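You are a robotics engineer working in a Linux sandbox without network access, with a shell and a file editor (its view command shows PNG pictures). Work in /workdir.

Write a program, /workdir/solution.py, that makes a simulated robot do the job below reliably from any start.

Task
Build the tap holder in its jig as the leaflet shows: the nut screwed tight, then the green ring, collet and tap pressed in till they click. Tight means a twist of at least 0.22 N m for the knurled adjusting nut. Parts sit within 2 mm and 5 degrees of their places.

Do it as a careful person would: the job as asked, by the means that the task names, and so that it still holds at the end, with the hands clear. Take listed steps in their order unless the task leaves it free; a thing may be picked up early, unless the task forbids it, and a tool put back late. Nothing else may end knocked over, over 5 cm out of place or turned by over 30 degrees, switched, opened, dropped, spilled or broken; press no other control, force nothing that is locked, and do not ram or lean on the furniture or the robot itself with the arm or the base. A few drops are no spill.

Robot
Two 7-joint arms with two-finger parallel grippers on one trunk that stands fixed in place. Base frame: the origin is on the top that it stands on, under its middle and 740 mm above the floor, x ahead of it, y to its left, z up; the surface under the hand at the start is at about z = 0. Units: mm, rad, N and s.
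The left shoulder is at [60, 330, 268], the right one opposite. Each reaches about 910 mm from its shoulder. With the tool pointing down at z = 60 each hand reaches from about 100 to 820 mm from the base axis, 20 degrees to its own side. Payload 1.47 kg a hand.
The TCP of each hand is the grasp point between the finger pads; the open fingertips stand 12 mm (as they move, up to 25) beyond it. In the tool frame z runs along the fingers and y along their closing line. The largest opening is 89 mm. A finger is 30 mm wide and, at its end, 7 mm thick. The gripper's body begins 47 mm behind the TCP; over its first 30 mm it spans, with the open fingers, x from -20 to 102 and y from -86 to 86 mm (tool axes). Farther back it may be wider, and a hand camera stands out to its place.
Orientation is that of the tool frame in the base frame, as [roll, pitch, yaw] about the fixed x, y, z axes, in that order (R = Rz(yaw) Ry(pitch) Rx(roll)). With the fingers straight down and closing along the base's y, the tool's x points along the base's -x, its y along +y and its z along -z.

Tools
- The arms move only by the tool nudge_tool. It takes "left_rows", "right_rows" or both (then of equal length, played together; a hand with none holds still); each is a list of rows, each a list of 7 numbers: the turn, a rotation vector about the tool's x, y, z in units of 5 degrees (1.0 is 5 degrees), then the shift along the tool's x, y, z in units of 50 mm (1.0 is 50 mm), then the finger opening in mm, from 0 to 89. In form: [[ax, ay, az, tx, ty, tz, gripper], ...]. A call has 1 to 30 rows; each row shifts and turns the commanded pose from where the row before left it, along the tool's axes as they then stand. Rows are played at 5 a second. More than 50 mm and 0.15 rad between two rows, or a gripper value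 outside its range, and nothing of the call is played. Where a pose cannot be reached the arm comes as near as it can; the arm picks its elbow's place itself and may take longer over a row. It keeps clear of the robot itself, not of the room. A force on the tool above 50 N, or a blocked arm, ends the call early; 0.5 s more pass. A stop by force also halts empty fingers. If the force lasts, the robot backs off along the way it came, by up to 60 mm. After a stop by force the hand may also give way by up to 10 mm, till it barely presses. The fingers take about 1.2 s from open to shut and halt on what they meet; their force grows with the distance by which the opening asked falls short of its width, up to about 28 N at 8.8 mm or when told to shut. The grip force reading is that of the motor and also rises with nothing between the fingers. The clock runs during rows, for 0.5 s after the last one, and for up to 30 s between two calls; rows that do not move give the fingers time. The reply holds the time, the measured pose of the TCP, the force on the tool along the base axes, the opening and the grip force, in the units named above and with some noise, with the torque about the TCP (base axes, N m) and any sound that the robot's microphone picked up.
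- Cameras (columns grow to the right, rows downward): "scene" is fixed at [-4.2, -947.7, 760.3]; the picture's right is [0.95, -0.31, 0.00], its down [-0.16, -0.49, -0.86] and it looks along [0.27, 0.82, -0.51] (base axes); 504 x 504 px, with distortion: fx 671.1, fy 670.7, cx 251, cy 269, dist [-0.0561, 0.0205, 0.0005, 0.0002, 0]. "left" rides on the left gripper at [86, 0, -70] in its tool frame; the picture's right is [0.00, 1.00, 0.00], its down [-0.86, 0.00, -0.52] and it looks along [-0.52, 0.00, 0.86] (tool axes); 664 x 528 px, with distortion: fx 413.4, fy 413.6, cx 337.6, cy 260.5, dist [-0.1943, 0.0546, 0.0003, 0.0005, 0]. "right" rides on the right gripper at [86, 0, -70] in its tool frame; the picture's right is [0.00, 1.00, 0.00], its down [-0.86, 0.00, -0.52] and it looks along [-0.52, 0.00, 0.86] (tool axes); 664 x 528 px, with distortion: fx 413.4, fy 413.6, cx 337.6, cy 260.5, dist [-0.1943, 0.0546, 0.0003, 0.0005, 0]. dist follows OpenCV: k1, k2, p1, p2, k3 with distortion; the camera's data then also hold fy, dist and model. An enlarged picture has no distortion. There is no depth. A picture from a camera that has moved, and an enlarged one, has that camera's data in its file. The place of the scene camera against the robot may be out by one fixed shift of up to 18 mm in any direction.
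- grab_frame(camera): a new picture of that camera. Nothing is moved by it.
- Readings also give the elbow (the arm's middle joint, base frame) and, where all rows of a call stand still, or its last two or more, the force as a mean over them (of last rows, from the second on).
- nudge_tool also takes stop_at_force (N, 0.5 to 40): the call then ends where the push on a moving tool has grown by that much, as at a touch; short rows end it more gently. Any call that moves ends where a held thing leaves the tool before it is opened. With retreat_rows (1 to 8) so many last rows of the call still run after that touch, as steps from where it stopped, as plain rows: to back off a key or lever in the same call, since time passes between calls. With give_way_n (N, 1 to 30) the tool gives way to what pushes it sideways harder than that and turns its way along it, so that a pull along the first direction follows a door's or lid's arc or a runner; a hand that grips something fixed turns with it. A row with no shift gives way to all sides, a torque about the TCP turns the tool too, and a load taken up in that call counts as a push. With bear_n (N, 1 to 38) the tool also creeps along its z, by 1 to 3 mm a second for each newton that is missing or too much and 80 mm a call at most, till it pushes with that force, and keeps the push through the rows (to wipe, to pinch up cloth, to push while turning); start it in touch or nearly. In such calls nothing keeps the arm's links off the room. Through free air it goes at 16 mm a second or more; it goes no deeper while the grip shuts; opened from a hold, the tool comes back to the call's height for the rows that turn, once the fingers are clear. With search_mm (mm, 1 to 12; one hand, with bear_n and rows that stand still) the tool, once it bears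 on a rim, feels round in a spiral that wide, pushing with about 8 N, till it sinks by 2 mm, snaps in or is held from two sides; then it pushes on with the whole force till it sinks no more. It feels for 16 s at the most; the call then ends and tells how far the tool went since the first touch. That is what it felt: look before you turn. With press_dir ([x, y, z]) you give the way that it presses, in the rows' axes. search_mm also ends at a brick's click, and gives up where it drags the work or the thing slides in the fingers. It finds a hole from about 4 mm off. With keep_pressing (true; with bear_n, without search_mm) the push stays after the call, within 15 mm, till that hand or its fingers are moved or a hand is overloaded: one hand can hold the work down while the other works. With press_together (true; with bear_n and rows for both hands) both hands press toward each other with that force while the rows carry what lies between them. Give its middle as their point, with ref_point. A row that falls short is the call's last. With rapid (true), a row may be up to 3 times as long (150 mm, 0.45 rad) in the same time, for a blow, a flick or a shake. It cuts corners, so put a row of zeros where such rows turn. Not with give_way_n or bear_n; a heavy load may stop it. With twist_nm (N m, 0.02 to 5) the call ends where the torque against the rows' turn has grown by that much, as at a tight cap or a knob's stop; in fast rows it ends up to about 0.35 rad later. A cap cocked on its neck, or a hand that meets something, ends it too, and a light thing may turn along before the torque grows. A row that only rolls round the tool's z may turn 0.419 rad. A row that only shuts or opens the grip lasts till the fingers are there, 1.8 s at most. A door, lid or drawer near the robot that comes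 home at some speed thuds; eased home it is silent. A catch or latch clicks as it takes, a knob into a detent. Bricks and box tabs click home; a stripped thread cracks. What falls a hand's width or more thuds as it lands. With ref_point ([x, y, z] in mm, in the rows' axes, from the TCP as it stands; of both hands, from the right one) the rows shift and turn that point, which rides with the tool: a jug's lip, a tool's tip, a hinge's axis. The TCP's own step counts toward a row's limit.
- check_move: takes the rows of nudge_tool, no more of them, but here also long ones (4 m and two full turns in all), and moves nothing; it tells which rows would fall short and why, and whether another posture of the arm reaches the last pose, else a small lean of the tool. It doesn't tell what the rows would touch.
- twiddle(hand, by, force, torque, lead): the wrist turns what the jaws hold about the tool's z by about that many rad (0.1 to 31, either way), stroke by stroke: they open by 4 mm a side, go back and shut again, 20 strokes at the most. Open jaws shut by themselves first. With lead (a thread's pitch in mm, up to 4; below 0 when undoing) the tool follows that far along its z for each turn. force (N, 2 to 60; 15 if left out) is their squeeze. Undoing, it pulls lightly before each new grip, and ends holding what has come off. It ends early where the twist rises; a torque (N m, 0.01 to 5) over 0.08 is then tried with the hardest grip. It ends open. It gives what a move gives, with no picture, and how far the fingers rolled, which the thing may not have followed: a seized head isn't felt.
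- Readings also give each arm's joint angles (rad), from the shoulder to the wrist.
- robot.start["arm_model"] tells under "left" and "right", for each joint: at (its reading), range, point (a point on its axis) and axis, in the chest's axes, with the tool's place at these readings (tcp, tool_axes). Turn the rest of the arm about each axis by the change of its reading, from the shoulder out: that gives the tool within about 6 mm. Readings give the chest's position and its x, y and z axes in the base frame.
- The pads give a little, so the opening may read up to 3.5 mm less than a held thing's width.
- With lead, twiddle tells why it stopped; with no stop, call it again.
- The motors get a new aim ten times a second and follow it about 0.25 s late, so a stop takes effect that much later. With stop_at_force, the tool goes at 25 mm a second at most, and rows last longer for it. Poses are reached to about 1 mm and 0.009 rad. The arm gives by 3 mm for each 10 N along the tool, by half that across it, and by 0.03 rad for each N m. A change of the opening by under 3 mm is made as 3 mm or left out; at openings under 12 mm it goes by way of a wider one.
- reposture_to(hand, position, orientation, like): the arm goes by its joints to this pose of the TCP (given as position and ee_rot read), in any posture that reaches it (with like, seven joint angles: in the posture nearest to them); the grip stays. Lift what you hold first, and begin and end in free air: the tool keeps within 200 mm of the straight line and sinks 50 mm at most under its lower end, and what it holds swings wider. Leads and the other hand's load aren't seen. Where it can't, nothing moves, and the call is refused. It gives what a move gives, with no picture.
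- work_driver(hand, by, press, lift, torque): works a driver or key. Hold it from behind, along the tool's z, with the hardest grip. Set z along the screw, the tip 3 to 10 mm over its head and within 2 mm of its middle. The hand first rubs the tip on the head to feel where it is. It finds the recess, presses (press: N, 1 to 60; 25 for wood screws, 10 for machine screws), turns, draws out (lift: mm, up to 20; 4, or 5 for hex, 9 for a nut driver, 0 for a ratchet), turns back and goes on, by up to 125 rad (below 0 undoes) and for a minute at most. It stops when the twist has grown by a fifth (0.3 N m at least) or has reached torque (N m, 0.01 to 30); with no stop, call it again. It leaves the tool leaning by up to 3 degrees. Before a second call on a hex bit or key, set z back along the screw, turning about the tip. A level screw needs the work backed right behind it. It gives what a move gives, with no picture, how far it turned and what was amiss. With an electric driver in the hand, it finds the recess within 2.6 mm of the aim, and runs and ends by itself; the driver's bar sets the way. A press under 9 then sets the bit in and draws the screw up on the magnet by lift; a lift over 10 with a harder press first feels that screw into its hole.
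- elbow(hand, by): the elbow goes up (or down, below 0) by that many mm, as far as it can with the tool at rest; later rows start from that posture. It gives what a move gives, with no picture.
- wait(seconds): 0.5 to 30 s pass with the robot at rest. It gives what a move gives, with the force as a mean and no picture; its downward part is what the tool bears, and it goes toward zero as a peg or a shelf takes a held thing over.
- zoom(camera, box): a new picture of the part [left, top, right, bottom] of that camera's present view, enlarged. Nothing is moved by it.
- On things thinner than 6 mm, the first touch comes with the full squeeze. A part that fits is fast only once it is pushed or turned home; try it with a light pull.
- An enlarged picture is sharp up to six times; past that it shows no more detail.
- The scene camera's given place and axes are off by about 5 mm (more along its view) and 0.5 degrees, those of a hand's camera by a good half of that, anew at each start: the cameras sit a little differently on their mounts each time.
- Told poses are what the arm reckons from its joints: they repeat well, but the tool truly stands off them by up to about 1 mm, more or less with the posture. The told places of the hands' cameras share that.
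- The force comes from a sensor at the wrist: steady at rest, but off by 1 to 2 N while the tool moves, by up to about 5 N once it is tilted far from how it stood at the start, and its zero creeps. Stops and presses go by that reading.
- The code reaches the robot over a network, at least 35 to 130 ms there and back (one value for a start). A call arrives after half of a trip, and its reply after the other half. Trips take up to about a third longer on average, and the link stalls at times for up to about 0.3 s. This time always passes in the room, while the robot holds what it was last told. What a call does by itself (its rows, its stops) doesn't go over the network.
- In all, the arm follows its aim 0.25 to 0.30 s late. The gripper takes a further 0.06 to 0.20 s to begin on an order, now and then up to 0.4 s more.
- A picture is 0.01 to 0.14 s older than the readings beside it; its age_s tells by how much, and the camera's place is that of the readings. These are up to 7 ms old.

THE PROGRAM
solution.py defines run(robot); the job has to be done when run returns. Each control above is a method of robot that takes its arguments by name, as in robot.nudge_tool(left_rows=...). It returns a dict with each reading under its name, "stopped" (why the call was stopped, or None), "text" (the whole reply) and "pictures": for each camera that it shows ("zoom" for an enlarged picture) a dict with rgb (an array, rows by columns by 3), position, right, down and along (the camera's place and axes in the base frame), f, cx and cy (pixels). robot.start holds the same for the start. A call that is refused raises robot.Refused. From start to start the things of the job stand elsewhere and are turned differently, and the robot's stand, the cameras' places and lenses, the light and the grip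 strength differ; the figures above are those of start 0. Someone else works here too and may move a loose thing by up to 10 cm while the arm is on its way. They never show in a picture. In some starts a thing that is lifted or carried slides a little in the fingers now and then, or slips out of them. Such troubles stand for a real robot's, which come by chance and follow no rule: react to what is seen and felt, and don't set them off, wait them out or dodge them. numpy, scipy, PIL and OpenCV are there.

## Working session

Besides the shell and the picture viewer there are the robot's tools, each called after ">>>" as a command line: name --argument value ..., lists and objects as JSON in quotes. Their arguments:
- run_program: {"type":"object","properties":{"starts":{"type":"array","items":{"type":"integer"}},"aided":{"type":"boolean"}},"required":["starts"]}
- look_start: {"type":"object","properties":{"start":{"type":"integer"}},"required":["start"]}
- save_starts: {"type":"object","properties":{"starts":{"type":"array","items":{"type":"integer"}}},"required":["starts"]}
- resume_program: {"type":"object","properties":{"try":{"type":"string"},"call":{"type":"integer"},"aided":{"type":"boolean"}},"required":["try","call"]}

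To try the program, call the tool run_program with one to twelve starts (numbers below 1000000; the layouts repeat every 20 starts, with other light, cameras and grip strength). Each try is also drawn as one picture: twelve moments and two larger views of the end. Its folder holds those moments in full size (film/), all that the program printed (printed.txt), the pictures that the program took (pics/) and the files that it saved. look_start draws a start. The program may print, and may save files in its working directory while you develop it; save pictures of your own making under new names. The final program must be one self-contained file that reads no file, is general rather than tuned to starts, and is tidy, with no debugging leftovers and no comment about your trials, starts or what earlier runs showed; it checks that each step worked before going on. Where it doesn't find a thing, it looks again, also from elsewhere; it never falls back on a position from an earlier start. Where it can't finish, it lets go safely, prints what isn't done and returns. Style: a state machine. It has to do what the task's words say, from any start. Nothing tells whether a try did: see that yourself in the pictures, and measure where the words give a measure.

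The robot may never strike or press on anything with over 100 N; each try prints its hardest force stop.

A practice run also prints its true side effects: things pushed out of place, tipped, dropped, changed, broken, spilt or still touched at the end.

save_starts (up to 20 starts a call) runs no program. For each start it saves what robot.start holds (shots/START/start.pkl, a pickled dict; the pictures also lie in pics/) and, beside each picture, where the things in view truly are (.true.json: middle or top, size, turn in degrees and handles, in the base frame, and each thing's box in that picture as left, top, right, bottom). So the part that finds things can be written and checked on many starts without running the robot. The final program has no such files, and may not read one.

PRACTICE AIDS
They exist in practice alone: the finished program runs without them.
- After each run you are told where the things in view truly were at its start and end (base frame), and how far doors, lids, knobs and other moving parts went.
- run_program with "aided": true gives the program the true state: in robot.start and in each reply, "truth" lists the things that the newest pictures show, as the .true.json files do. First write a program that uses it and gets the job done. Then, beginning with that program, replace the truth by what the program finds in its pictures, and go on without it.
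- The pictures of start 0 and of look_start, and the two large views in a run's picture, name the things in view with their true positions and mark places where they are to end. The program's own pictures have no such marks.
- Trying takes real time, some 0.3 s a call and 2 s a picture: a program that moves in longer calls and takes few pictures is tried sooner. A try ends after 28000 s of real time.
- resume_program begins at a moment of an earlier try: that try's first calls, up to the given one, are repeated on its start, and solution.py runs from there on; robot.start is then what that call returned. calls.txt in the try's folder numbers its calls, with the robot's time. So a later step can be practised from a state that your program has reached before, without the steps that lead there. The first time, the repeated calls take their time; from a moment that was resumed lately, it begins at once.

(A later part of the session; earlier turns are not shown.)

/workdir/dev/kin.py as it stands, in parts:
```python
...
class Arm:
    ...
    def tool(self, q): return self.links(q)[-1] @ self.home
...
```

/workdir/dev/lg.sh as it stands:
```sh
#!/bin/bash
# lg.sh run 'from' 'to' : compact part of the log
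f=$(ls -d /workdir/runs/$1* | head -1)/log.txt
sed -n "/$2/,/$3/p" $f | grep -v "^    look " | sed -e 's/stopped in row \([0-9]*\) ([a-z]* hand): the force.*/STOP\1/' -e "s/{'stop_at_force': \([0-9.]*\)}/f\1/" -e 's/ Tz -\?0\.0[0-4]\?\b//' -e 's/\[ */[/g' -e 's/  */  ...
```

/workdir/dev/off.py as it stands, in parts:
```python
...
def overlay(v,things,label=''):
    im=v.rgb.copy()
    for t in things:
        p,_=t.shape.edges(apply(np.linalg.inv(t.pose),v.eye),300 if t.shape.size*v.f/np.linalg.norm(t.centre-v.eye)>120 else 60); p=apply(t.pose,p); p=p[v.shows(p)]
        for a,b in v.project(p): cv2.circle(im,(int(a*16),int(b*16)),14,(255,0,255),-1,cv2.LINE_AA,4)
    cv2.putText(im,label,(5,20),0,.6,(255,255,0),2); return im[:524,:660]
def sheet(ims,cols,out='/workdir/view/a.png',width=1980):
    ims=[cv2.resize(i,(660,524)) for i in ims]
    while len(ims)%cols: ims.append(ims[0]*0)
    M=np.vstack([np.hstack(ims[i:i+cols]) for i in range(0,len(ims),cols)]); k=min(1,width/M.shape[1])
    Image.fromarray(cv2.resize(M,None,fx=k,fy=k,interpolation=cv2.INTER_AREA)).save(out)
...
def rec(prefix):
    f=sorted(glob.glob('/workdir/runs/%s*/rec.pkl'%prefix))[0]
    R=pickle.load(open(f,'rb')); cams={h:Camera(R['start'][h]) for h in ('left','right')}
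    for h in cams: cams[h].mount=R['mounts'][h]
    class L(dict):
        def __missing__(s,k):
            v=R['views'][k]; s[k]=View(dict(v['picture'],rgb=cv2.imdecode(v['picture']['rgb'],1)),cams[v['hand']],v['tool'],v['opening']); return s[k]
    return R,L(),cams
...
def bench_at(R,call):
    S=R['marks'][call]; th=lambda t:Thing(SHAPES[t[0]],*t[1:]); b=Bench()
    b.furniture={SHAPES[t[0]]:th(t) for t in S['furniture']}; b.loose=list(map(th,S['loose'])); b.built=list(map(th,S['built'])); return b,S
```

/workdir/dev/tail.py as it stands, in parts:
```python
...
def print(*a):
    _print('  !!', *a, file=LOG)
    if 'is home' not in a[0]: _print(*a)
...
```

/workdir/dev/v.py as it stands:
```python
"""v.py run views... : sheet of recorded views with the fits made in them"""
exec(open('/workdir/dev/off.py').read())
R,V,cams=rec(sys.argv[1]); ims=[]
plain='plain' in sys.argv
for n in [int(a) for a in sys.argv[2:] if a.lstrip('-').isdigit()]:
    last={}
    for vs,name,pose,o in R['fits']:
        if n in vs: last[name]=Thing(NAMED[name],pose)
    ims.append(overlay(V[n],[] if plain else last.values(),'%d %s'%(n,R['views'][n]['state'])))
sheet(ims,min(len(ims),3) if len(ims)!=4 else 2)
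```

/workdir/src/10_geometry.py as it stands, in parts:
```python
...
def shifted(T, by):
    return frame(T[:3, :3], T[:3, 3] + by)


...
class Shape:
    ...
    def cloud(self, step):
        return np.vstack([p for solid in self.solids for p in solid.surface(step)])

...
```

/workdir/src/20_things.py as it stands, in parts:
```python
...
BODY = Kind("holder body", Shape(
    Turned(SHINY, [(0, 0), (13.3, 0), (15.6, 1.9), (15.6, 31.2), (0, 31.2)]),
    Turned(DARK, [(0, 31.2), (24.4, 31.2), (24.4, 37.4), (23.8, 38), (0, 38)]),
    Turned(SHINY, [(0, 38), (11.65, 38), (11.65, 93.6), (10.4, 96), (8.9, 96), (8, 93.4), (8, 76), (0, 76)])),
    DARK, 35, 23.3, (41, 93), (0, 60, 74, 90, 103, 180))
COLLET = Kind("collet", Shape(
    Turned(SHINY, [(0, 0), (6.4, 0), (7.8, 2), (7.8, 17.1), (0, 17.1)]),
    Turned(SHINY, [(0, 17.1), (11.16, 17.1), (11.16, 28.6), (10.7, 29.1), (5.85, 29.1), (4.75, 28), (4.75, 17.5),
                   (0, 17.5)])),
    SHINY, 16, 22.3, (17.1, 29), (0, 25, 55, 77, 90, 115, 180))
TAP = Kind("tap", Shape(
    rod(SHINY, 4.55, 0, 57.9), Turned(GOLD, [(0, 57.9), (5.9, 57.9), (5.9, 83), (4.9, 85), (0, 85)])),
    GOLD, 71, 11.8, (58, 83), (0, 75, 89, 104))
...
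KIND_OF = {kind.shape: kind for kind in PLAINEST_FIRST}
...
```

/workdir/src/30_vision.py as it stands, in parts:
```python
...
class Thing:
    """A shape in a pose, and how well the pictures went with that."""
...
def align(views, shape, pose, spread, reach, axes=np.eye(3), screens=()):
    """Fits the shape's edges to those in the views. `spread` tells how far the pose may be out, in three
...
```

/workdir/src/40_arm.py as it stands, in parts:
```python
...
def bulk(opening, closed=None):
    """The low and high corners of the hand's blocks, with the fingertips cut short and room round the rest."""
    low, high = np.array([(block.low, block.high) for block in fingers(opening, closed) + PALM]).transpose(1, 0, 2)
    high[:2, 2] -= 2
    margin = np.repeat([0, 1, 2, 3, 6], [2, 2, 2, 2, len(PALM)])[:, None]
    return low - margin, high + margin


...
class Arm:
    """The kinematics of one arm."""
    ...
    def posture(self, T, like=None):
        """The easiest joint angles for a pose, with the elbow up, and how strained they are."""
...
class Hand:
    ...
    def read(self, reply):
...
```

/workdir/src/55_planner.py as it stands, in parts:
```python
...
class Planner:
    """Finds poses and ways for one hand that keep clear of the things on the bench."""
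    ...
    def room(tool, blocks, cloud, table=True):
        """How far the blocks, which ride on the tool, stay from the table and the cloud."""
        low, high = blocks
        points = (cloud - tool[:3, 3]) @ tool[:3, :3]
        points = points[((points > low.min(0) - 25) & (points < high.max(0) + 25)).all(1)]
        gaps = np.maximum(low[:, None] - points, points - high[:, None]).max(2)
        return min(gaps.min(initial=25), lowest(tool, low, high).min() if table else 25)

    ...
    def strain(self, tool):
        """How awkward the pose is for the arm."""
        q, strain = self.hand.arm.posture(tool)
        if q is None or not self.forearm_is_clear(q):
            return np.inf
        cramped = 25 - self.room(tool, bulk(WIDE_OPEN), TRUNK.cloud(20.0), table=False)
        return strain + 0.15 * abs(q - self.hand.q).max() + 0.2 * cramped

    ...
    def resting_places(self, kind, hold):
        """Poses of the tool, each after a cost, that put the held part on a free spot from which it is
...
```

```bash
cd /workdir; for s in 40 47; do echo "### $s"; N=45 dev/lg.sh 023_start$s '== FIND holder' '== RECOVER' ; done
```

```text
### 40
== FIND holder body call 66 clock 105 tries 2 real 177 cpu 35
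 #67 l n3 [337.2 100.4 199.8] r[-0.1 -0.1 -0. ] w88.8 F [-0.3 0.1 0.4] 
 #68 l repos n0 [471. 87. 199.9] r[0.2 -0.1 60.1] w88.8 F [-0.2 -0.1 0. ] 
 #70 l n1 [471.1 86.8 161.9] r[0.2 -0.1 59.9] w88.8 F [-0.2 0.2 -0.1] 
 #72 l n1 [470.3 86.9 200.4] r[0.1 -0.1 59.9] w88.8 F [-0.1 -0.1 0.1] 
 #73 l repos n0 [522.1 100.7 200. ] r[0.1 -0.1 149.8] w88.8 F [-0.2 0. -0.1] 
 #75 l n1 [522.4 101.1 161.5] r[0.1 -0.1 149.9] w88.8 F [-0.1 0.1 0.2] 
 fit holder body [489.2 120.7 23.8] ax[1. -0.01 0. ] (0.70 0.67) moved [0. 0. -0.]
 make_out holder body [489.2 120.7 23.8] ax[1. -0.01 0. ] (0.70 0.67) t1.8
== GRASP holder body call 76 clock 127 tries 2 real 198 cpu 38
 grasp [508.1 120.5 43.3] r[0. -0.2 -0.6] lean 90 hold [67. 0. 19.4] open 39 t1.1
 #77 l n1 [522.4 101. 200.1] r[0.1 0.1 149.9] w88.8 F [-0.2 -0.3 0.1] 
 #78 l repos n0 [507.6 120.7 199.8] r[-0.2 -0.2 -0.5] w88.8 F [-0.5 -0.2 -0.1] 
 #80 l n3 [508.2 120.6 113.5] r[-0.2 -0.2 -0.4] w88.8 F [-0.3 -0.2 0.1] 
 #82 l n1 [507.9 120.7 113.4] r[-0.2 -0.2 -0.4] w39.6 F [-0.2 -0.1 0.1] 
 fit holder body [489.5 120.3 24.2] ax[1. -0.01 0.01] (0.71 0.74) moved [0.24 -0.47 0.37]
 #84 l n3 [508.7 120. 81.6] r[-0.2 -0.2 -0.4] w39.6 F [-0.3 -0.2 0. ] 
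 #85 l n9 [508.3 119.8 48.7] r[-0.2 -0.2 -0.4] w39.6 F [-0.2 -0.1 0.1] f6.0 
 #86 l n4 [508.5 119.7 43.9] r[-0.2 -0.2 -0.4] w39.6 F [-0.3 -0.2 -0.2] f4.0 
 #87 l n1 [508.6 119.8 44. ] r[-0.2 -0.2 -0.4] w22.8 F [-0.2 0.1 0. ] 
 #88 l n4 [508.4 120.1 98.8] r[-0.2 -0.4 -0.4] w22.8 F [-0.2 -0.1 -3.3] 
== SET_DOWN holder body call 88 clock 145 tries 2 real 217 cpu 39
 hold [67.42 0.23 19.6 ] [-1. -0. 0.] was [67.21 0. 19.74] [-1. 0. -0.] [0.76 0.42 0.19 0.21 0.21]
 carry False t0.0
 !! set_down: no place to put the part down
== RECOVER holder body call 89 clock 145 tries 3 real 219 cpu 39
### 47
== FIND holder body call 80 clock 139 tries 3 real 241 cpu 55
 #81 r repos n0 [150.3 -679.8 399.9] r[0. 0.2 -179.9] w88.8 F [-0.2 -0.4 0.1] 
 #82 l repos n0 [519.6 62.2 199.9] r[-0. 0.1 150. ] w88.8 F [0. 0.2 0.1] 
 #84 l n2 [519.6 63. 158.1] r[-0.1 0. 150. ] w88.8 F [-0.2 0.3 -0.2] 
 #86 l n2 [519.9 63.8 200.5] r[-0.1 0. 150. ] w88.8 F [-0.3 0.2 -0.2] 
 #87 l repos n0 [506.3 114.8 200.1] r[0.2 0.2 -120. ] w88.8 F [-0.2 0.5 0. ] 
 #89 l n2 [505.9 115.4 157.3] r[0.1 0.1 -120.1] w88.8 F [-0.4 0.5 -0.1] 
 fit holder body [486.7 82.9 23.1] ax[0.97 -0.04 -0.22] (0.64 0.67) moved [-0. 0.01 0.02]
 make_out holder body [486.7 82.9 23.1] ax[0.97 -0.04 -0.22] (0.64 0.67) t1.5
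== GRASP holder body call 90 clock 166 tries 3 real 266 cpu 57
 grasp [505.1 82.1 36.2] r[0. -0.1 -2.5] lean 103 hold [65.3 0. 2.4] open 39 t0.3
 #91 l n2 [506.4 115.2 201. ] r[0.2 0.2 -120.1] w88.8 F [-0.6 0.6 -0.3] 
 #92 l repos n0 [504.8 82.3 199.8] r[0.2 -0.1 -2.5] w88.8 F [-0.4 0.4 0. ] 
 #94 l n3 [505.1 82.3 116.3] r[0.2 -0.1 -2.4] w88.8 F [-0.4 0.5 -0.1] 
 #96 l n1 [505.1 82.3 116.2] r[0.2 -0.1 -2.4] w39.3 F [-0.4 0.4 -0.2] 
 fit holder body [486.5 82.8 22.1] ax[0.97 -0.04 -0.23] (0.74 0.77) moved [-0.16 -0.11 -0.96]
 #98 l n3 [504.7 82.6 83.8] r[0.2 -0.1 -2.4] w39.3 F [-0.5 0.3 -0.3] 
 #99 l n11 [504.9 82.2 40.2] r[0.2 -0.1 -2.4] w39.3 F [-0.1 0.4 -0.1] f6.0 
 #100 l n4 [505.1 82. 35.2] r[0.2 -0.1 -2.4] w39.3 F [0. 0.5 -0.1] f4.0 
 #101 l n1 [505.2 82.1 35.4] r[0.2 -0.1 -2.4] w22.8 F [0.1 0.7 0.4] 
 #102 l n4 [504.6 82.1 90.2] r[0.2 -0.2 -2.4] w22.8 F [-0.2 0.2 -3.2] 
== SET_DOWN holder body call 102 clock 187 tries 3 real 286 cpu 57
 hold [65.38 -0.88 1.99] [-0.97 0. 0.23] was [65.49 0. 2.48] [-0.97 0. 0.23] [0.78 0.73 0.24 0.25 0.13]
 carry False t0.0
 !! set_down: no place to put the part down
== RECOVER holder body call 103 clock 187 tries 4 real 287 cpu 58
```

```bash
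cd /workdir; N=40 dev/lg.sh 023_start46 '== FIND collet' '== RECOVER'; echo; N=60 dev/lg.sh 023_start54 '== FIND tap' '== RECOVER'; echo; N=45 dev/lg.sh 023_start44 '== FIND collet' '== RECOVER'
```

```text
== FIND collet call 514 clock 862 tries 1 real 1341 cpu 78
 #515 r n1 [349.6 -0.6 156.3] r[-0.1 0. 169.9] w88.5 F [-0.2 -0.2 -0.4] 
 #516 r n2 [349.6 -0.9 199.8] r[-0.1 0.1 169.8] w88.5 F [-0.2 -0.1 -0.6] 
 #517 r repos n0 [310.3 -48.1 200.6] r[-0. -0.1 -179.7] w88.5 F [0. -0.3 -0.1] 
 #519 r n2 [310.4 -47.3 150.7] r[-0.1 0. 180. ] w88.5 F [-0.3 -0.1 -0.3] 
 #521 r n2 [310.6 -47.9 200.2] r[-0.2 0.1 179.9] w88.5 F [-0.3 -0.3 -0.8] 
 #522 r repos n0 [272.9 -9.4 200.3] r[0.2 0.1 -90. ] w88.5 F [0.1 -0.1 -0.2] 
 #524 r n2 [272.2 -9.5 150. ] r[0.2 0. -90. ] w88.5 F [-0.1 -0.1 -0.4] 
 fit collet [262.9 -45.1 11.3] ax[-0.89 0.46 -0. ] (0.73 0.50) moved [0. 0.01 -0. ]
 make_out collet [262.9 -45.1 11.3] ax[-0.89 0.46 -0. ] (0.73 0.50) t1.3
== GRASP collet call 525 clock 872 tries 1 real 1351 cpu 80
 grasp [255.3 -41.2 30.8] r[0. -0. -27.4] lean 90 hold [-23. 0. 19.5] open 38 t0.1
 #526 r n2 [272.7 -10. 200.1] r[0. 0. -90.] w88.5 F [-0.2 0. -1. ] 
 #527 r repos n0 [255.8 -41.4 200.2] r[0.2 0. -27.4] w88.5 F [-0.1 -0.3 -0.4] 
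 #529 r n3 [254.9 -41.1 88.1] r[0. 0. -27.5] w88.5 F [-0.3 0.3 -0.4] 
 #531 r n1 [255. -41.3 88.1] r[0.2 -0.1 -27.5] w38.0 F [0. -0.3 -0.4] 
 fit collet [263.3 -45.2 11. ] ax[-0.89 0.46 0.01] (0.69 0.46) moved [0.44 -0.15 -0.33]
 #533 r n3 [255.7 -41.7 55.5] r[0.1 -0.1 -27.5] w38.0 F [-0.1 -0.2 -0.3] 
 #534 r n6 [255.9 -41.5 35.5] r[0.1 -0.1 -27.5] w38.0 F [0. -0.5 -0.5] f6.0 
 #535 r n4 [256. -40.9 30.5] r[0.2 -0.1 -27.5] w38.0 F [-0.4 -0.2 -0.6] f4.0 
 #536 r n1 [255.9 -41. 30.3] r[0.2 -0.1 -27.5] w22.0 F [-0.2 -0.3 -0.6] 
 #537 r n4 [256.1 -41.3 85.4] r[0.2 -0.1 -27.5] w22.0 F [-0.3 -0.4 -0.9] 
== SET_DOWN collet call 537 clock 886 tries 1 real 1364 cpu 81
 hold [-23.7 0.29 19.86] [1. -0. -0.02] was [-23.05 0. 19.35] [1. 0. -0.] [0.84 0.44 0.3 0.29 0.37]
 carry False t0.0
 !! set_down: no place to put the part down
== RECOVER collet call 538 clock 886 tries 2 real 1365 cpu 81

== FIND tap call 564 clock 923 tries 1 real 1478 cpu 80
 #565 r n1 [350.4 -0.3 168. ] r[0.1 -0.2 180. ] w88.9 F [-0.1 0.9 -0.4] 
 #566 r n1 [350.5 -0.9 200.1] r[0.1 -0.2 179.9] w88.9 F [-0.3 0.9 -0.5] 
 #567 r repos n0 [312.6 -309.6 200. ] r[-0.1 -0.2 -179.8] w88.9 F [-0.1 0.6 0.1] 
 #569 r n1 [312.3 -309.6 188.5] r[0. -0.3 -179.9] w88.9 F [0. 0.7 -0.3] 
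 #571 r n1 [313.1 -309.8 200. ] r[0. -0.2 -179.9] w88.9 F [-0.3 0.7 -0.5] 
 #572 r repos n0 [274.8 -347.5 200.1] r[-0.1 -0.1 90. ] w88.9 F [0. 1.1 0. ] 
 #574 r n1 [274.9 -347.6 188.5] r[-0.1 -0.1 90. ] w88.9 F [-0.2 0.9 -0.5] 
 fit tap [274.5 -310.5 52.1] ax[0. 0. 1.] (0.80 0.81) moved [0.01 -0.01 -0.02]
 make_out tap [274.5 -310.5 52.1] ax[0. 0. 1.] (0.80 0.81) t1.0
== GRASP tap call 575 clock 934 tries 1 real 1489 cpu 81
 grasp [276.7 -309.7 91.3] r[0. -12. -160.] lean 12 hold [14.7 0. 80.3] open 28 t0.4
 #576 r n1 [274.5 -347.5 200.4] r[-0.2 -0.1 90. ] w88.9 F [-0.2 0.7 -0.1] 
 #577 r repos n0 [290.5 -304.3 200.6] r[-0.2 -12. -159.9] w88.9 F [-0.3 0.4 -0.4] 
 #579 r n2 [290.3 -304.9 159.2] r[-0.2 -12.1 -160. ] w88.9 F [-0.5 0.4 -0.1] 
 #581 r n1 [290.1 -304.9 158.8] r[-0.2 -12.1 -160.1] w27.6 F [-0.5 0.8 -0.1] Tz 0.05 
 fit tap [274.9 -310.3 52.6] ax[-0.01 0. 1. ] (0.77 0.87) moved [0.37 0.2 0.45]
 #583 r n3 [283.9 -307.1 128.3] r[-0.2 -12.1 -160. ] w27.6 F [-0.2 0.7 -0.1] 
 #584 r n9 [278.4 -309.3 96.4] r[-0.2 -12.1 -160. ] w27.6 F [-0.3 0.9 -0.2] f6.0 
 #585 r n4 [277. -310. 91.7] r[-0.2 -12.1 -160. ] w27.6 F [-0.3 1. 0.1] f4.0 
 #586 r n1 [277.1 -309.7 91.7] r[-0.2 -12. -160. ] w11.5 F [0. 1. -0.1] 
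 #587 r n4 [277.3 -309.4 147.3] r[-0.2 -12.1 -160. ] w11.5 F [0. 0.6 -0.9] 
== INSERT tap call 587 clock 950 tries 1 real 1503 cpu 82
 #589 r n14 [353.5 0.2 259.8] r[-0.2 -11.9 -160.1] w11.5 F [-0.4 0.9 -0.7] Tz 0.05 
 carry True t0.1
 hold [-20.92 0.71 98.88] [0.14 -0.01 -0.99] was [14.7 0. 80.31] [-0.21 0. -0.98] [0.57 0.52 0.42 0.5 0.44]
 mouth collet [351.2 -0.7 108. ] ax[0. 0. 1.] (0.64 0.42) [0.63 0.64 0.63 0.49 0.3 ]
 #591 r n3 [358.6 1. 279.4] r[-0.5 8. -160.1] w11.5 F [-0.2 1.5 -0.8] 
 hold [-16.51 1.23 99.61] [0.08 -0.01 -1. ] was [-20.92 0.71 98.88] [0.14 -0.01 -0.99] [0.59 0.51 0.44 0.28 0.36]
 mouth collet [350.1 -1.3 107.9] ax[0. -0. 1.] (0.36 0.62) [0.4 0.41 0.37 0.41 0.36]
 #593 r n4 [359.2 0.7 228.1] r[-0.7 4.7 -160.1] w11.5 F [-0.5 1.4 -0.4] 
 #594 r n8 [359.4 0.7 216.2] r[-0.7 4.7 -160.1] w11.5 F [-0.3 1.3 -0.6] f8.0 
 #595 r n3 [358.5 1.3 209.2] r[-0.7 4.7 -160.1] w11.5 F [-0.2 1. -0.8] f4.0 
 #596 r n9 [359.1 1.5 195.7] r[-0.7 4.7 -160.1] w11.5 F [-0.1 1.2 -0.5] f4.0 
 #597 r n1 [359.1 1.5 195.7] r[-0.7 4.7 -160.1] w25.9 F [-0.1 1.2 0.1] 
 #598 r n5 [356.6 -0.3 242.2] r[-0.7 4.8 -160.1] w25.9 F [-0.3 1.1 -0.2] 
== PRESS tap call 598 clock 967 tries 1 real 1524 cpu 83
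 #599 r n3 [350.6 -1.6 221.5] r[0.1 0.2 -160.1] w25.9 F [-0.3 1. -0.3] 
 #600 r n1 [350.6 -1.7 221.4] r[0.1 0.1 -160.2] w0.0 F [0. 1.2 -0.1] 
 #601 r n3 [350.9 -1.5 210.7] r[0.1 0.1 -160.1] w0.0 F [-0.2 1.1 -0.1] f4.0 
 #602 r n9 [351.3 -1.1 202. ] r[0.1 0.1 -160.1] w0.0 F [-0.2 1.2 0.1] f4.0 
 #603 r n2 [351.2 -1.1 227.3] r[0.1 0.2 -160.2] w0.0 F [0.1 1.1 0.2] 
== FIND tap call 603 clock 974 tries 2 real 1530 cpu 83
 #604 r n1 [351.2 -1. 227. ] r[0.1 0.1 -160.2] w88.9 F [-0.2 1. -0.4] 
 #605 r repos n0 [383.2 17.5 280.6] r[-0.2 0. -150.1] w88.9 F [-0.2 1.1 0. ] 
 #607 r repos n0 [331.5 31.7 280.7] r[-0.1 -0.1 -59.9] w88.9 F [-0.4 1.1 -0.1] 
 fit tap [360.5 28.2 79.2] ax[0.03 0.03 1. ] (0.40 0.62) moved [0.08 0.05 -0.28]
 make_out None t1.3
 !! the tap isn't where it seemed to be
 #609 r repos n0 [254.7 54. 400.4] r[-0. 0.2 -29.9] w88.9 F [-0.2 1. -0.6] 
 #611 r repos n0 [405.1 93.9 400.5] r[-0.1 0.1 -119.9] w88.9 F [-0.5 1. -0.3] 
 spot tap tap [476.7 41.6 15.4] ax[-0.94 -0.23 0.26] (0.00 0.00) t1.2
 take_stock tap [476.7 41.6 15.4] ax[-0.94 -0.23 0.26] (0.00 0.00) t1.5
== FIND tap call 612 clock 986 tries 3 real 1546 cpu 87
 #613 r repos n0 [149.2 -679.9 400.5] r[0. -0.1 135.2] w88.9 F [-0.3 1. 0. ] 
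 #614 l n1 [149.8 680.2 399.4] r[-0. 0. -134.9] w88.9 F [-0.5 -0.7 -0.7] 
 #615 l repos n0 [510.9 24.2 200. ] r[0. 0. 150.3] w88.9 F [-0.7 -0.5 -0.5] 
 #617 l n2 [509.9 22.7 151. ] r[0. 0. 150.2] w88.9 F [-0.7 -0.6 -0.6] 
 #619 l n2 [509.4 23.2 199.5] r[0. 0. 150.2] w88.9 F [-0.7 -0.5 -1.2] 
 #620 l repos n0 [496. 74.5 200.3] r[0.1 0. -120.1] w88.9 F [-0.8 -0.7 -0.6] 

== FIND collet call 529 clock 886 tries 1 real 1400 cpu 81
 #530 r n1 [352.3 1.3 156. ] r[0.2 0. 139.9] w89.0 F [0. 0.4 0.3] 
 #531 r n2 [352. 0.6 200.2] r[0.1 0. 139.9] w89.0 F [0. -0.1 0. ] 
 #532 r repos n0 [270.3 -242.2 199.3] r[-0. 0. 179.7] w89.0 F [0.1 0.5 0.2] 
 #534 r n2 [270.2 -241.7 145.8] r[0. 0. -179.8] w89.0 F [0.1 -0.1 0.1] 
 #536 r n2 [270.3 -241.5 199.8] r[-0.1 0.1 -179.8] w89.0 F [0.1 0.4 0.2] 
 #537 r repos n0 [265.5 -185.1 199.3] r[-0. -12.2 -119.9] w89.0 F [0.5 0.3 -0.2] 
 #539 r n2 [264.8 -185.3 134.4] r[0. -12.3 -120.1] w89.0 F [0.4 0.4 -0.2] 
 fit collet [232.8 -242.1 11.4] ax[-0.89 0.46 0.01] (0.75 0.55) moved [0.01 0.02 0.01]
 make_out collet [232.8 -242.1 11.4] ax[-0.89 0.46 0.01] (0.75 0.55) t0.9
== GRASP collet call 540 clock 897 tries 1 real 1410 cpu 83
 grasp [218. -234.4 32. ] r[0. -34.6 -27.5] lean 55 hold [-13.9 0. 34.7] open 38 t0.2
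 #541 r n2 [265.1 -185.4 200. ] r[0.1 -12. -120.1] w89.0 F [0.4 0.5 0. ] 
 REFUSED reposture_to it found no way there; nothing moved
 OFF [75.5 34.3 0. ] q [0.54 -0.59 0.13 2.62 -0.01 1.29 -0.4 ] "]\nright_elbow: [-46.0, -385.1, 540.8]\nright joints allow a turn about the tool's z of: [4.363, -4.014]\nchest
 #542 r n2 [264.4 -185.7 269.7] r[-0. -12. -120.1] w89.0 F [0.4 0.3 -0.6] 
 #543 r repos n0 [189.8 -219.6 269.8] r[0. -34.6 -27.4] w89.0 F [0.4 -0.3 -0.3] 
 #545 r n5 [189.4 -219.9 77.7] r[-0.1 -34.8 -27.4] w89.0 F [0.2 -0.4 -0.1] 
 #547 r n1 [189.5 -220.1 77.5] r[-0.1 -34.6 -27.4] w38.4 F [0.3 -0.3 -0.4] 
 fit collet [233.3 -242.4 11. ] ax[-0.89 0.46 0.02] (0.79 0.60) moved [0.59 -0.26 -0.42]
 #549 r n3 [206.4 -228.6 51.3] r[-0.1 -34.6 -27.4] w38.4 F [0. -0.3 -0.2] 
 #550 r n5 [216.1 -233.3 35. ] r[-0.1 -34.6 -27.4] w38.4 F [-0.1 -0.2 0. ] f6.0 
 #551 r n3 [218.8 -234.1 31.3] r[-0.1 -34.6 -27.4] w38.4 F [0.4 0.2 0. ] f4.0 
 #552 r n1 [218.8 -234.1 31.2] r[-0.1 -34.6 -27.4] w22.4 F [0.3 0.3 -0.2] 
 #553 r n4 [218.6 -234.6 86.6] r[-0.1 -34.7 -27.4] w22.4 F [0.1 0.1 -0.6] 
== SET_DOWN collet call 553 clock 915 tries 1 real 1425 cpu 83
 hold [-13.94 0.09 34.35] [0.82 0. -0.57] was [-14.19 0. 34.46] [0.82 0. -0.57] [0.88 0.75 0.35 0.33 0.37]
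 check: right hand would fall short: row 3, 4 (row 3: joint 1, 6 at its end (1 is at the shoulder); short by 17.0 mm and 0.105 rad; another posture of the arm reaches the last
 #557 r n15 [350.2 -434.5 55.9] r[-0.5 54.8 -0.3] w22.4 F [0.3 0.8 -0.4] Tz 0.1 
 carry True t0.2
 hold [-14.29 0.24 34.72] [0.82 0. -0.57] was [-13.94 0.09 34.35] [0.82 0. -0.57] [0.96 0.77 0.74 0.39 0.78]
 #559 r n1 [350. -434.7 55.7] r[0.4 55. 0.3] w22.4 F [0.2 0.8 -0.3] Tz 0.11 
 #560 r n5 [350.1 -434.4 37.1] r[0.4 55. 0.3] w22.4 F [-0.1 0.5 -0.1] Tz 0.07 f5.0 
 #561 r n9 [349.7 -434.3 31.2] r[0.4 55.1 0.3] w22.4 F [-0.3 0.6 0.2] Tz 0.06 f3.0 STOP8
 #562 r n4 [350.1 -434.3 31.3] r[0.4 55. 0.3] w22.4 F [-0.3 0.7 0.4] Tz 0.08 f3.0 STOP3
 #563 r n1 [350.1 -434.3 31.2] r[1.2 55.2 1. ] w36.5 F [-0.1 0.7 -0.2] Tz 0.1 
 #564 r n4 [370.6 -434.8 46.7] r[1.1 55.1 1. ] w36.5 F [0.3 0.4 0. ] Tz 0.07 
 OFF [-9. -0.4 -15.2] q [2.89 -1.15 -3.06 1.3 2.92 -1.66 -0.09] " short by 10.0 mm and 0.0 rad)\nright joints allow a turn about the tool's z of: [3.142, -2.967]\nchest positi
 !! set_down: the arm fell short
== RECOVER collet call 564 clock 928 tries 2 real 1444 cpu 84
```

```bash
cd /workdir; grep -n -A12 "== INSERT tap" runs/023_start54/log.txt | grep look; grep -B12 "== INSERT tap" runs/023_start54/log.txt | grep look; N=40 dev/lg.sh 023_start53 '== INSERT tap' '== FIND'
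```

```text
688-    look 68 right
692-    look 69 right
    look 67 right
== INSERT tap call 580 clock 951 tries 1 real 1501 cpu 93
 #582 r n10 [350. -49. 260.7] r[-0. -0. -129.9] w11.5 F [0.6 -1.4 -1.6] 
 carry True t0.1
 hold [-1.08 0.69 82.27] [0. -0.01 -1. ] was [0.08 0. 82.03] [0. 0. -1.] [0.84 0.69 0.47 0.42]
 mouth collet [350.4 -49.5 108.4] ax[0. 0. 1.] (0.73 0.47) [0.72 0.72 0.73 0.49 0.4 ]
 #584 r n4 [351. -48.8 209.4] r[-0.4 0.1 -129.9] w11.5 F [0.6 -1. -1.3] 
 #585 r n8 [350.6 -48.5 198. ] r[-0.2 0. -129.9] w11.5 F [1.1 -3. -0.5] f8.0 
 #586 r n3 [350.5 -48.6 191.8] r[-0.2 0. -130. ] w11.5 F [1.2 -2.9 -0.8] f4.0 
 #587 r n10 [350.4 -49. 179.7] r[-0.4 0.1 -129.9] w11.5 F [0.7 -2.1 -0.5] f4.0 STOP10
 #588 r n2 [350.4 -49. 179.7] r[-0.4 0.1 -129.9] w11.5 F [0.6 -2.3 -0.5] f4.0 STOP2
 #589 r n1 [350.4 -49. 179.7] r[-0.4 0.1 -129.9] w25.3 F [0.6 -1. -1. ] 
 #590 r n5 [350.7 -48.4 225.9] r[-0.4 0.1 -129.9] w25.3 F [0.5 -1.2 -1.2] 
== PRESS tap call 590 clock 967 tries 1 real 1542 cpu 94
 #591 r n2 [350.5 -48.6 220.5] r[-0.4 0.1 -129.9] w25.3 F [0.6 -1.5 -1.2] 
 #592 r n1 [350.4 -48.7 221. ] r[-0.4 0.1 -129.9] w0.0 F [0.7 -1.4 -1.1] 
 #593 r n3 [350.7 -48.7 211.9] r[-0.4 0. -129.9] w0.0 F [0.6 -1.4 -1.1] f4.0 
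 #594 r n10 [350.9 -48.2 207.7] r[-0.4 0. -129.9] w0.0 F [0.6 -1.4 -0.2] f4.0 STOP9
 #595 r n6 [351.1 -48.7 207.7] r[-0.4 0. -129.9] w0.0 F [0.5 -1.4 -0.5] f4.0 STOP5
 #596 r n16 [353.1 -46.9 207.8] r[0.1 0.5 -129.9] w0.0 F [0.1 -1.7 0.7] f20 STOP13
 #597 r n20 [357.6 -43.8 208. ] r[0.4 1.4 -129.8] w0.0 F [0.4 -1.5 0.2] f30 STOP20
 #598 r n24 [362.9 -40.6 208.3] r[0.7 1.9 -129.8] w0.0 F [0.5 -1.5 0.3] f39 STOP24
 #599 r n24 [368.9 -36.7 207.8] r[0.9 2.6 -129.9] w0.0 F [-2.2 -6.1 38.3] f39 
 OFF [6. 3.9 23.1] q [0.43 -0.16 0.33 2.28 0.05 0.97 -0.15] "t_elbow: [54.0, -314.0, 565.0]\nright joints allow a turn about the tool's z of: [3.84, -2.967]\nchest position: [
 !! press: the arm fell short
== RECOVER tap call 599 clock 993 tries 2 real 1636 cpu 94
 #600 r n5 [364.1 -40.5 233.8] r[0.7 2. -129.8] w0.0 F [0.6 -1.4 -1.2] 
 OFF [-4.8 -3.8 -24. ] q [0.43 -0.2 0.32 2.24 0.07 1.06 -0.17] "]\nright_elbow: [42.9, -319.2, 565.0]\nright joints allow a turn about the tool's z of: [3.316, -2.967]\nchest 
 !! recover: the arm fell short
== RECOVER tap call 600 clock 995 tries 3 real 1643 cpu 94
 #601 r n5 [363.8 -40.1 284.4] r[0.7 2. -129.8] w0.0 F [0.6 -1.2 -0.8] 
== FIND tap call 601 clock 997 tries 4 real 1644 cpu 94
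```

```bash
cd /workdir; python3 dev/v.py 023_start54 67 68 69
```

```text
(no output)
```

View /workdir/view/a.png

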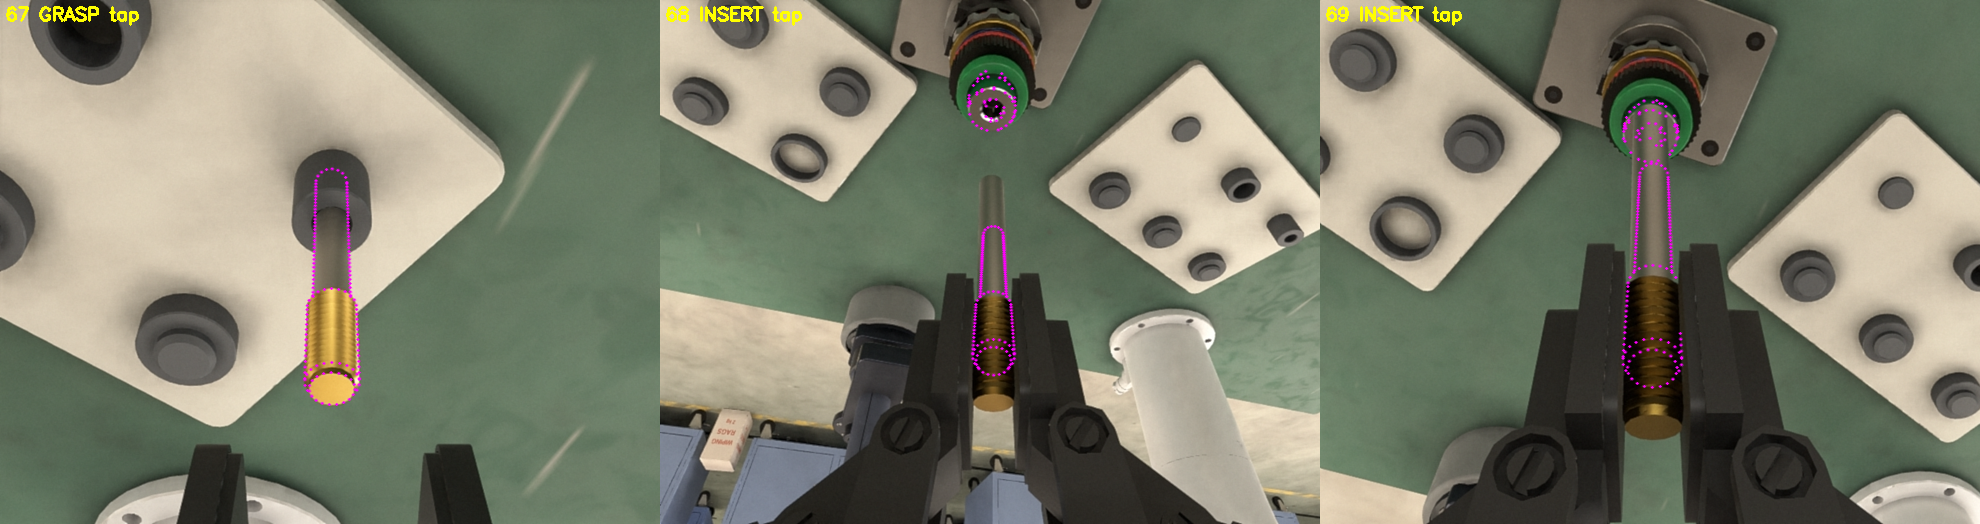

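```bash
cd /workdir; cat > dev/t1.py <<'E'
exec(open('/workdir/dev/off.py').read())
R,V,cams=rec('023_start54'); b,S=bench_at(R,587); v=V[68]
pose=v.tool@S['hold']; axes=v.tool[:3,:3]
t=align([v],TAP.shape,pose,[2.5,.7,2.5,.005,.1,.005],2.5,axes)
print(np.linalg.inv(v.tool)@t.pose,t.outline,t.colour)
ims=[overlay(v,[Thing(TAP.shape,pose)],'start'),overlay(v,[t],'fit')]
ims=[cv2.resize(i[150:450,180:480],(660,524),interpolation=cv2.INTER_CUBIC) for i in ims]
sheet(ims,2)
E
python3 dev/t1.py
```

```text
[[-0.98  0.   -0.21 13.37]
 [-0.    1.    0.   -0.67]
 [ 0.21  0.   -0.98 81.14]
 [ 0.    0.    0.    1.  ]] 0.5161484396553558 0.5439744
```

View /workdir/view/a.png

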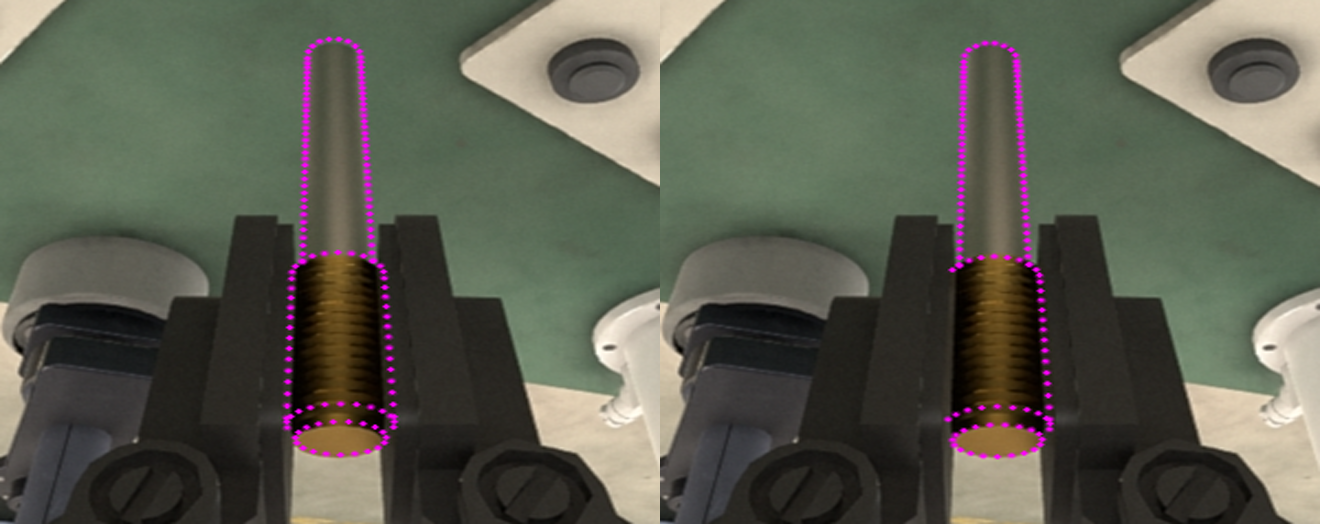

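```bash
cd /workdir; for s in 42 43 44 46 53 54; do echo "## $s"; grep -B1 -E "stop_at_force': (20|30|39)\}" runs/023_start$s/log.txt | grep -v "^--" | sed -e 's/stopped in row \([0-9]*\) ([a-z]* hand): the force[^|]*/STOP\1/' -e 's/  */ /g' -e "s/{'stop_at_force': \([0-9.]*\)}/f\1/" | cut -c1-170; done; grep -c heard runs/023_start53/log.txt; grep heard runs/023_start53/log.txt | cut -c1-250
```

```text
## 42
 #507 865s r nudge n7 [299.6 -99. 137.7] r[ 0. 0.1 -50.1] w25.6 F [0.6 0.3 0.9] Tz -0.01 q7 -1.6 f4.0 STOP4
 #508 867s r nudge n16 [299.7 -99.2 136.6] r[ -0.1 -0. -50.1] w26.0 F [0.9 0.5 0.2] Tz -0.02 q7 -1.6 f20 STOP11
## 43
 #483 835s l nudge n7 [349.7 48.9 137.4] r[ 0. 0.1 40.2] w25.9 F [1.4 0.4 0.4] Tz 0.01 q7 -1.7 f4.0 STOP3
 #484 838s l nudge n16 [350.2 48. 136.2] r[ 0.1 0. 40.2] w28.9 F [ 2. -0.4 0.5] Tz 0.0 q7 -1.7 f20 STOP12
 #573 952s r nudge n7 [350.6 49.7 149.1] r[ 0.2 0. -179.9] w0.0 F [-0.9 -0.1 0.1] Tz 0.01 q7 0.9 f4.0 STOP3
 #574 956s r nudge n16 [351.1 49.7 147.9] r[ 0.2 0. -179.9] w0.0 F [-0.4 0. -0.3] Tz 0.01 q7 0.9 f20 STOP13
 #616 1012s r nudge n7 [350. 50.8 208.1] r[ -0. -0.3 -129.9] w0.0 F [-0.6 0. 0.2] Tz 0.0 q7 0.1 f4.0 STOP5
 #617 1016s r nudge n16 [350.9 51.7 206.9] r[ 0.2 -0.1 -129.9] w0.0 F [-0.7 -0.1 0.1] Tz 0.0 q7 0.1 f20 STOP15
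## 44
 #523 874s r nudge n7 [350.7 -0.2 137.4] r[ 0.2 -0.2 140. ] w25.9 F [-0.1 0. 1.1] Tz 0.01 q7 1.6 f4.0 STOP3
 #524 877s r nudge n16 [350.7 0.4 137. ] r[ 0.1 0. 140.1] w28.2 F [0.4 0.1 2.4] Tz 0.0 q7 1.6 f20 STOP11
 #525 881s r nudge n20 [353.4 2.4 136.3] r[ -0. 0.1 139.9] w19.5 F [1.5 1.2 3.9] Tz 0.0 q7 1.6 f30 STOP19
## 46
 #509 853s r nudge n7 [350.1 -0.6 137.6] r[ -0. -0.1 170. ] w26.0 F [-0.1 -0.4 0. ] Tz 0.01 q7 1.0 f4.0 STOP3
 #510 856s r nudge n16 [350.2 -0.1 136.6] r[ 0. 0.1 169.9] w26.8 F [-0.3 -1.1 0.5] Tz 0.01 q7 1.0 f20 STOP12
## 53
 #474 815s r nudge n6 [350.3 -50.2 137.2] r[ -0. 0. 140.2] w25.9 F [ 0.3 -1.2 -0.1] Tz -0.02 q7 1.4 f4.0 STOP3
 #475 818s r nudge n16 [349.6 -50.2 136.1] r[ 0.1 0.3 140. ] w25.6 F [ 0.3 -1.3 0.2] Tz -0.02 q7 1.5 f20 STOP12
 #550 910s r nudge n7 [350.6 -48.5 148.7] r[ -0.1 0.2 -130. ] w0.0 F [ 0.4 -1. -0.2] Tz -0.02 q7 -0.2 f4.0 STOP4
 #551 913s r nudge n16 [350.4 -48.7 148.7] r[ 0.1 0.1 -130.1] w0.0 F [ 0.5 -1.3 0. ] Tz -0.02 q7 -0.2 f20 STOP11
 #552 917s r nudge n20 [351.1 -48.7 148.6] r[ 0.3 -0.1 -130.1] w0.0 F [ 0.8 -1.2 0. ] Tz -0.02 q7 -0.2 f30 STOP15
 #553 921s r nudge n24 [351.3 -48.8 147.3] r[ 0.3 -0.2 -130.2] w0.0 F [ 0.3 -1.3 0. ] Tz -0.02 q7 -0.1 f39 STOP20
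 #595 974s r nudge n6 [351.1 -48.7 207.7] r[ -0.4 0. -129.9] w0.0 F [ 0.5 -1.4 -0.5] Tz -0.01 q7 -0.2 f4.0 STOP5
 #596 978s r nudge n16 [353.1 -46.9 207.8] r[ 0.1 0.5 -129.9] w0.0 F [ 0.1 -1.7 0.7] Tz -0.01 q7 -0.2 f20 STOP13
 #597 982s r nudge n20 [357.6 -43.8 208. ] r[ 0.4 1.4 -129.8] w0.0 F [ 0.4 -1.5 0.2] Tz -0.01 q7 -0.2 f30 STOP20
 #598 988s r nudge n24 [362.9 -40.6 208.3] r[ 0.7 1.9 -129.8] w0.0 F [ 0.5 -1.5 0.3] Tz -0.01 q7 -0.2 f39 STOP24
 #599 993s r nudge n24 [368.9 -36.7 207.8] r[ 0.9 2.6 -129.9] w0.0 F [-2.2 -6.1 38.3] Tz 0.01 q7 -0.2 f39 
## 54
 #481 810s r nudge n6 [351. -0.5 137.3] r[ -0. 0. -163.1] w25.9 F [-0.6 0.5 0.8] Tz 0.02 q7 0.6 f4.0 STOP3
 #482 813s r nudge n16 [351.2 -0.5 137.5] r[ 0. -0.3 -163. ] w22.8 F [-0.2 0.9 -0.1] Tz 0.02 q7 0.6 f20 STOP12
 #483 816s r nudge n20 [351. -0.1 136.2] r[ -0.2 -0.2 -163.1] w25.5 F [-0.3 1.1 0.7] Tz 0.01 q7 0.6 f30 STOP15
 #558 912s r nudge n7 [351. -0.6 149.2] r[ -0.1 -0.3 180. ] w0.0 F [-0.2 0.8 0.7] Tz 0.02 q7 0.4 f4.0 STOP4
 #559 914s r nudge n16 [351. -0.4 149.2] r[ -0.1 -0.3 180. ] w0.0 F [0.1 0.7 0.7] Tz 0.01 q7 0.5 f20 STOP9
 #560 918s r nudge n20 [351.1 -0.1 147.9] r[ 0.1 -0.4 180. ] w0.0 F [0. 0.8 0.1] Tz 0.02 q7 0.5 f30 STOP13
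2
    #475 818s r nudge n16 [349.6 -50.2 136.1] r[  0.1   0.3 140. ] w25.6 F [ 0.3 -1.3  0.2] Tz -0.02 q7 1.5 {'stop_at_force': 20} stopped in row 12 (right hand): the force on the tool change heard: snap
    #553 921s r nudge n24 [351.3 -48.8 147.3] r[   0.3   -0.2 -130.2] w0.0 F [ 0.3 -1.3  0. ] Tz -0.02 q7 -0.1 {'stop_at_force': 39} stopped in row 20 (right hand): the force on the tool change heard: snap
```

```bash
cd /workdir; cat > dev/t2.py <<'E'
exec(open('/workdir/dev/off.py').read())
class H: pass
def fake(R,S,hand=None):
    h=H(); i=S['hand'] if hand is None else hand; n=('left','right')[i]; h.side=(1,-1)[i]; h.arm=Arm(R['model']['arm_model'][n],np.array(R['model']['chest position'])); h.aim=S['hands'][i]['aim']; h.q=h.arm.posture(h.aim)[0]; h.opening=89; h.width=22; return h
if __name__=='__main__':
  for run,call,kind in (('023_start40',88,BODY),('023_start47',102,BODY),('023_start46',537,COLLET)):
    R,V,cams=rec(run); b,S=bench_at(R,call); h=fake(R,S); p=Planner(h,b)
    o=p.resting_places(kind,S['hold']); print(run,len(o))
    for c,T in o[:14]: print(round(c,1),T[:3,3],T[:3,2],p.strain(shifted(T,Z*25)), p.room(shifted(T,Z*25),bulk(22),b.cloud(8.0)))
E
python3 dev/t2.py
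```

```text
023_start40 0
023_start47 0
023_start46 0
```

```bash
cd /workdir; sed -n '/== FIND collet/,$p' runs/023_start42/log.txt | grep -E "==|look|fit|make_out|spot|!!|grasp|STOP|stopped" | cut -c1-150 | head -70; grep -A8 "take_stock" runs/023_start42/log.txt | head -3 | cut -c1-400; grep -i collet runs/023_start42/printed.txt | head -3
```

```text
== FIND collet call 513 clock 874 tries 1 real 1360 cpu 80
    look 62 right
    look 63 right
      fit collet [ 298.3 -384.8   12.6] ax[ 0.96 -0.17 -0.22] (0.31 0.95) moved [-0.37  0.08 -1.06]
    make_out None t1.1
  !! the collet isn't where it seemed to be
    look 64 right
    look 65 right
    spot collet collet [ 484.9 -278.7   16.1] ax[ 0.08 -0.9  -0.42] (0.00 0.00) t1.9
== FIND collet call 529 clock 890 tries 2 real 1380 cpu 83
    look 66 right
    look 67 right
      fit collet [ 468.6 -262.9   13.2] ax[-0.67  0.67  0.32] (0.02 0.50) moved [ 0.22 -0.59 -0.31]
    make_out None t0.9
  !! the collet isn't where it seemed to be
== SURVEY collet call 538 clock 902 tries 3 real 1391 cpu 85
    look 68 right
    look 69 right
    look 70 right
    look 71 left
    look 72 left
    look 73 left
== TAKE_STOCK collet call 553 clock 928 tries 3 real 1414 cpu 86
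    spot collet collet [650.1 463.   10.4] ax[0.86 0.12 0.49] (0.58 0.84) t3.5
== FIND collet call 553 clock 928 tries 4 real 1418 cpu 89
    look 74 left
    look 75 left
      fit collet [621.2 470.2  15.4] ax[-0.79 -0.12  0.6 ] (0.34 0.70) moved [ 0.33 -0.04  0.39]
    make_out None t0.8
  !! the collet isn't where it seemed to be
    look 76 left
    look 77 left
    spot collet collet [607.4 453.7  16.1] ax[ 0.08  0.9  -0.42] (0.00 0.00) t2.2
== FIND collet call 567 clock 949 tries 5 real 1438 cpu 93
    look 78 left
    look 79 left
      fit collet [612.  459.3  38.5] ax[-0.9  -0.11  0.42] (0.43 0.86) moved [ 0.41 -0.32  0.89]
    make_out collet [612.  459.3  38.5] ax[-0.9  -0.11  0.42] (0.43 0.86) t1.0
== GRASP collet call 576 clock 959 tries 5 real 1447 cpu 94
    grasp [593.6 457.1  50.3] r[   0.    52.9 -173.3] lean 12 hold [ 4.8  0.  36. ] open 38 t0.1
    look 80 left
      fit collet [610.7 458.6  39.1] ax[-0.91 -0.1   0.41] (0.19 0.24) moved [-1.3  -0.71  0.6 ]
  !! the collet seems to have moved
== FIND collet call 583 clock 968 tries 6 real 1455 cpu 94
    look 81 left
    look 82 left
      fit collet [617.9 473.2  48.6] ax[-0.98 -0.15  0.12] (0.33 0.90) moved [-0.06  0.01  0.04]
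    make_out None t0.7
  !! the collet isn't where it seemed to be
== SURVEY collet call 594 clock 980 tries 7 real 1466 cpu 95
    take_stock drive ring [268.  144.4  23.5] ax[-0.01  0.    1.  ] (0.42 1.00); collet [ 294.4 -422.5   15.9] ax[0.42 0.   0.91] (0.00 0.00) t11.9
== FIND holder body call 66 clock 112 tries 2 real 205 cpu 38
    #67 128s l nudge n3 [305.6 -89.5 200.3] r[   0.1   -0.2 -120.1] w88.8 F [ 0.1 -0.5  0. ] Tz -0.01 q7 2.1   
the collet isn't where it seemed to be
the collet isn't where it seemed to be
the collet isn't where it seemed to be
```

```bash
cd /workdir; python3 dev/v.py 023_start42 62 63 64 65 78 79; grep -E "^    #.* r " runs/023_start42/log.txt | sed -n '/#51[3-9]/p;/#52[0-9]/p' | cut -c1-110; python3 - <<'E'
exec(open('/workdir/dev/off.py').read())
R,V,cams=rec('023_start42'); b,S=bench_at(R,513); print([(KIND_OF[t.shape].name,t.centre) for t in b.loose])
print([t for t in R['model']['truth'] if 'collet' in t['name']])
E
```

```text
    #513 874s r nudge n2 [298.8 -99.9 156. ] r[  0.    0.  -50.1] w26.0 F [0.8 0.4 0. ] Tz -0.01 q7 -1.6   
    #514 875s r nudge n1 [299.2 -99.5 155.9] r[  0.    0.  -50.1] w88.8 F [ 0.7  0.5 -0.1] Tz -0.01 q7 -1.6   
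    #515 876s r nudge n2 [299.7 -99.8 199.7] r[  0.    0.  -50.1] w88.8 F [ 0.7  0.5 -0.2] Tz -0.01 q7 -1.6   
    #516 878s r repos n0 [ 326.6 -403.9  199.2] r[  -0.4    0.1 -150. ] w88.8 F [0.8 0.5 0. ] Tz 0.0 q7 -0.8  
    #518 879s r nudge n2 [ 326.6 -403.3  151.3] r[   0.1    0.  -150.1] w88.8 F [ 0.9  0.4 -0.1] Tz -0.01 q7 -
    #520 881s r nudge n2 [ 326.4 -403.4  200.2] r[   0.2    0.1 -150.1] w88.8 F [ 0.6  0.4 -0.3] Tz -0.02 q7 -
    #521 883s r repos n0 [ 313.2 -455.7  199.8] r[  0.    0.  120.1] w88.8 F [0.7 0.4 0.1] Tz -0.01 q7 0.6   
    #523 884s r nudge n2 [ 313.2 -455.4  151.1] r[  0.   -0.1 120.1] w88.8 F [0.9 0.1 0.4] Tz 0.0 q7 0.6   
    #525 886s r nudge n2 [ 312.7 -455.4  200.4] r[ -0.1   0.1 120.1] w88.8 F [0.9 0.6 0.1] Tz 0.0 q7 0.6   
    #526 888s r repos n0 [ 390.  -477.3  271.1] r[ -0.1   0.  150.1] w88.8 F [ 0.7  0.5 -0.1] Tz -0.01 q7 0.1 
    #528 890s r repos n0 [ 349.  -326.9  271. ] r[   0.2    0.1 -120.1] w88.8 F [0.8 0.3 0.2] Tz -0.02 q7 -1.0
[('tap', array([ 272.46, -397.81,   52.38])), ('collet', array([ 294.39, -422.5 ,   15.89]))]
[{'name': 'tap collet', 'centre': [303.0, -431.0, 20.0], 'size': [22.0, 22.0, 29.0], 'yaw': 131.0, 'tilt': 77, 'foot_top_z': [6.0, 35.0]}]
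```

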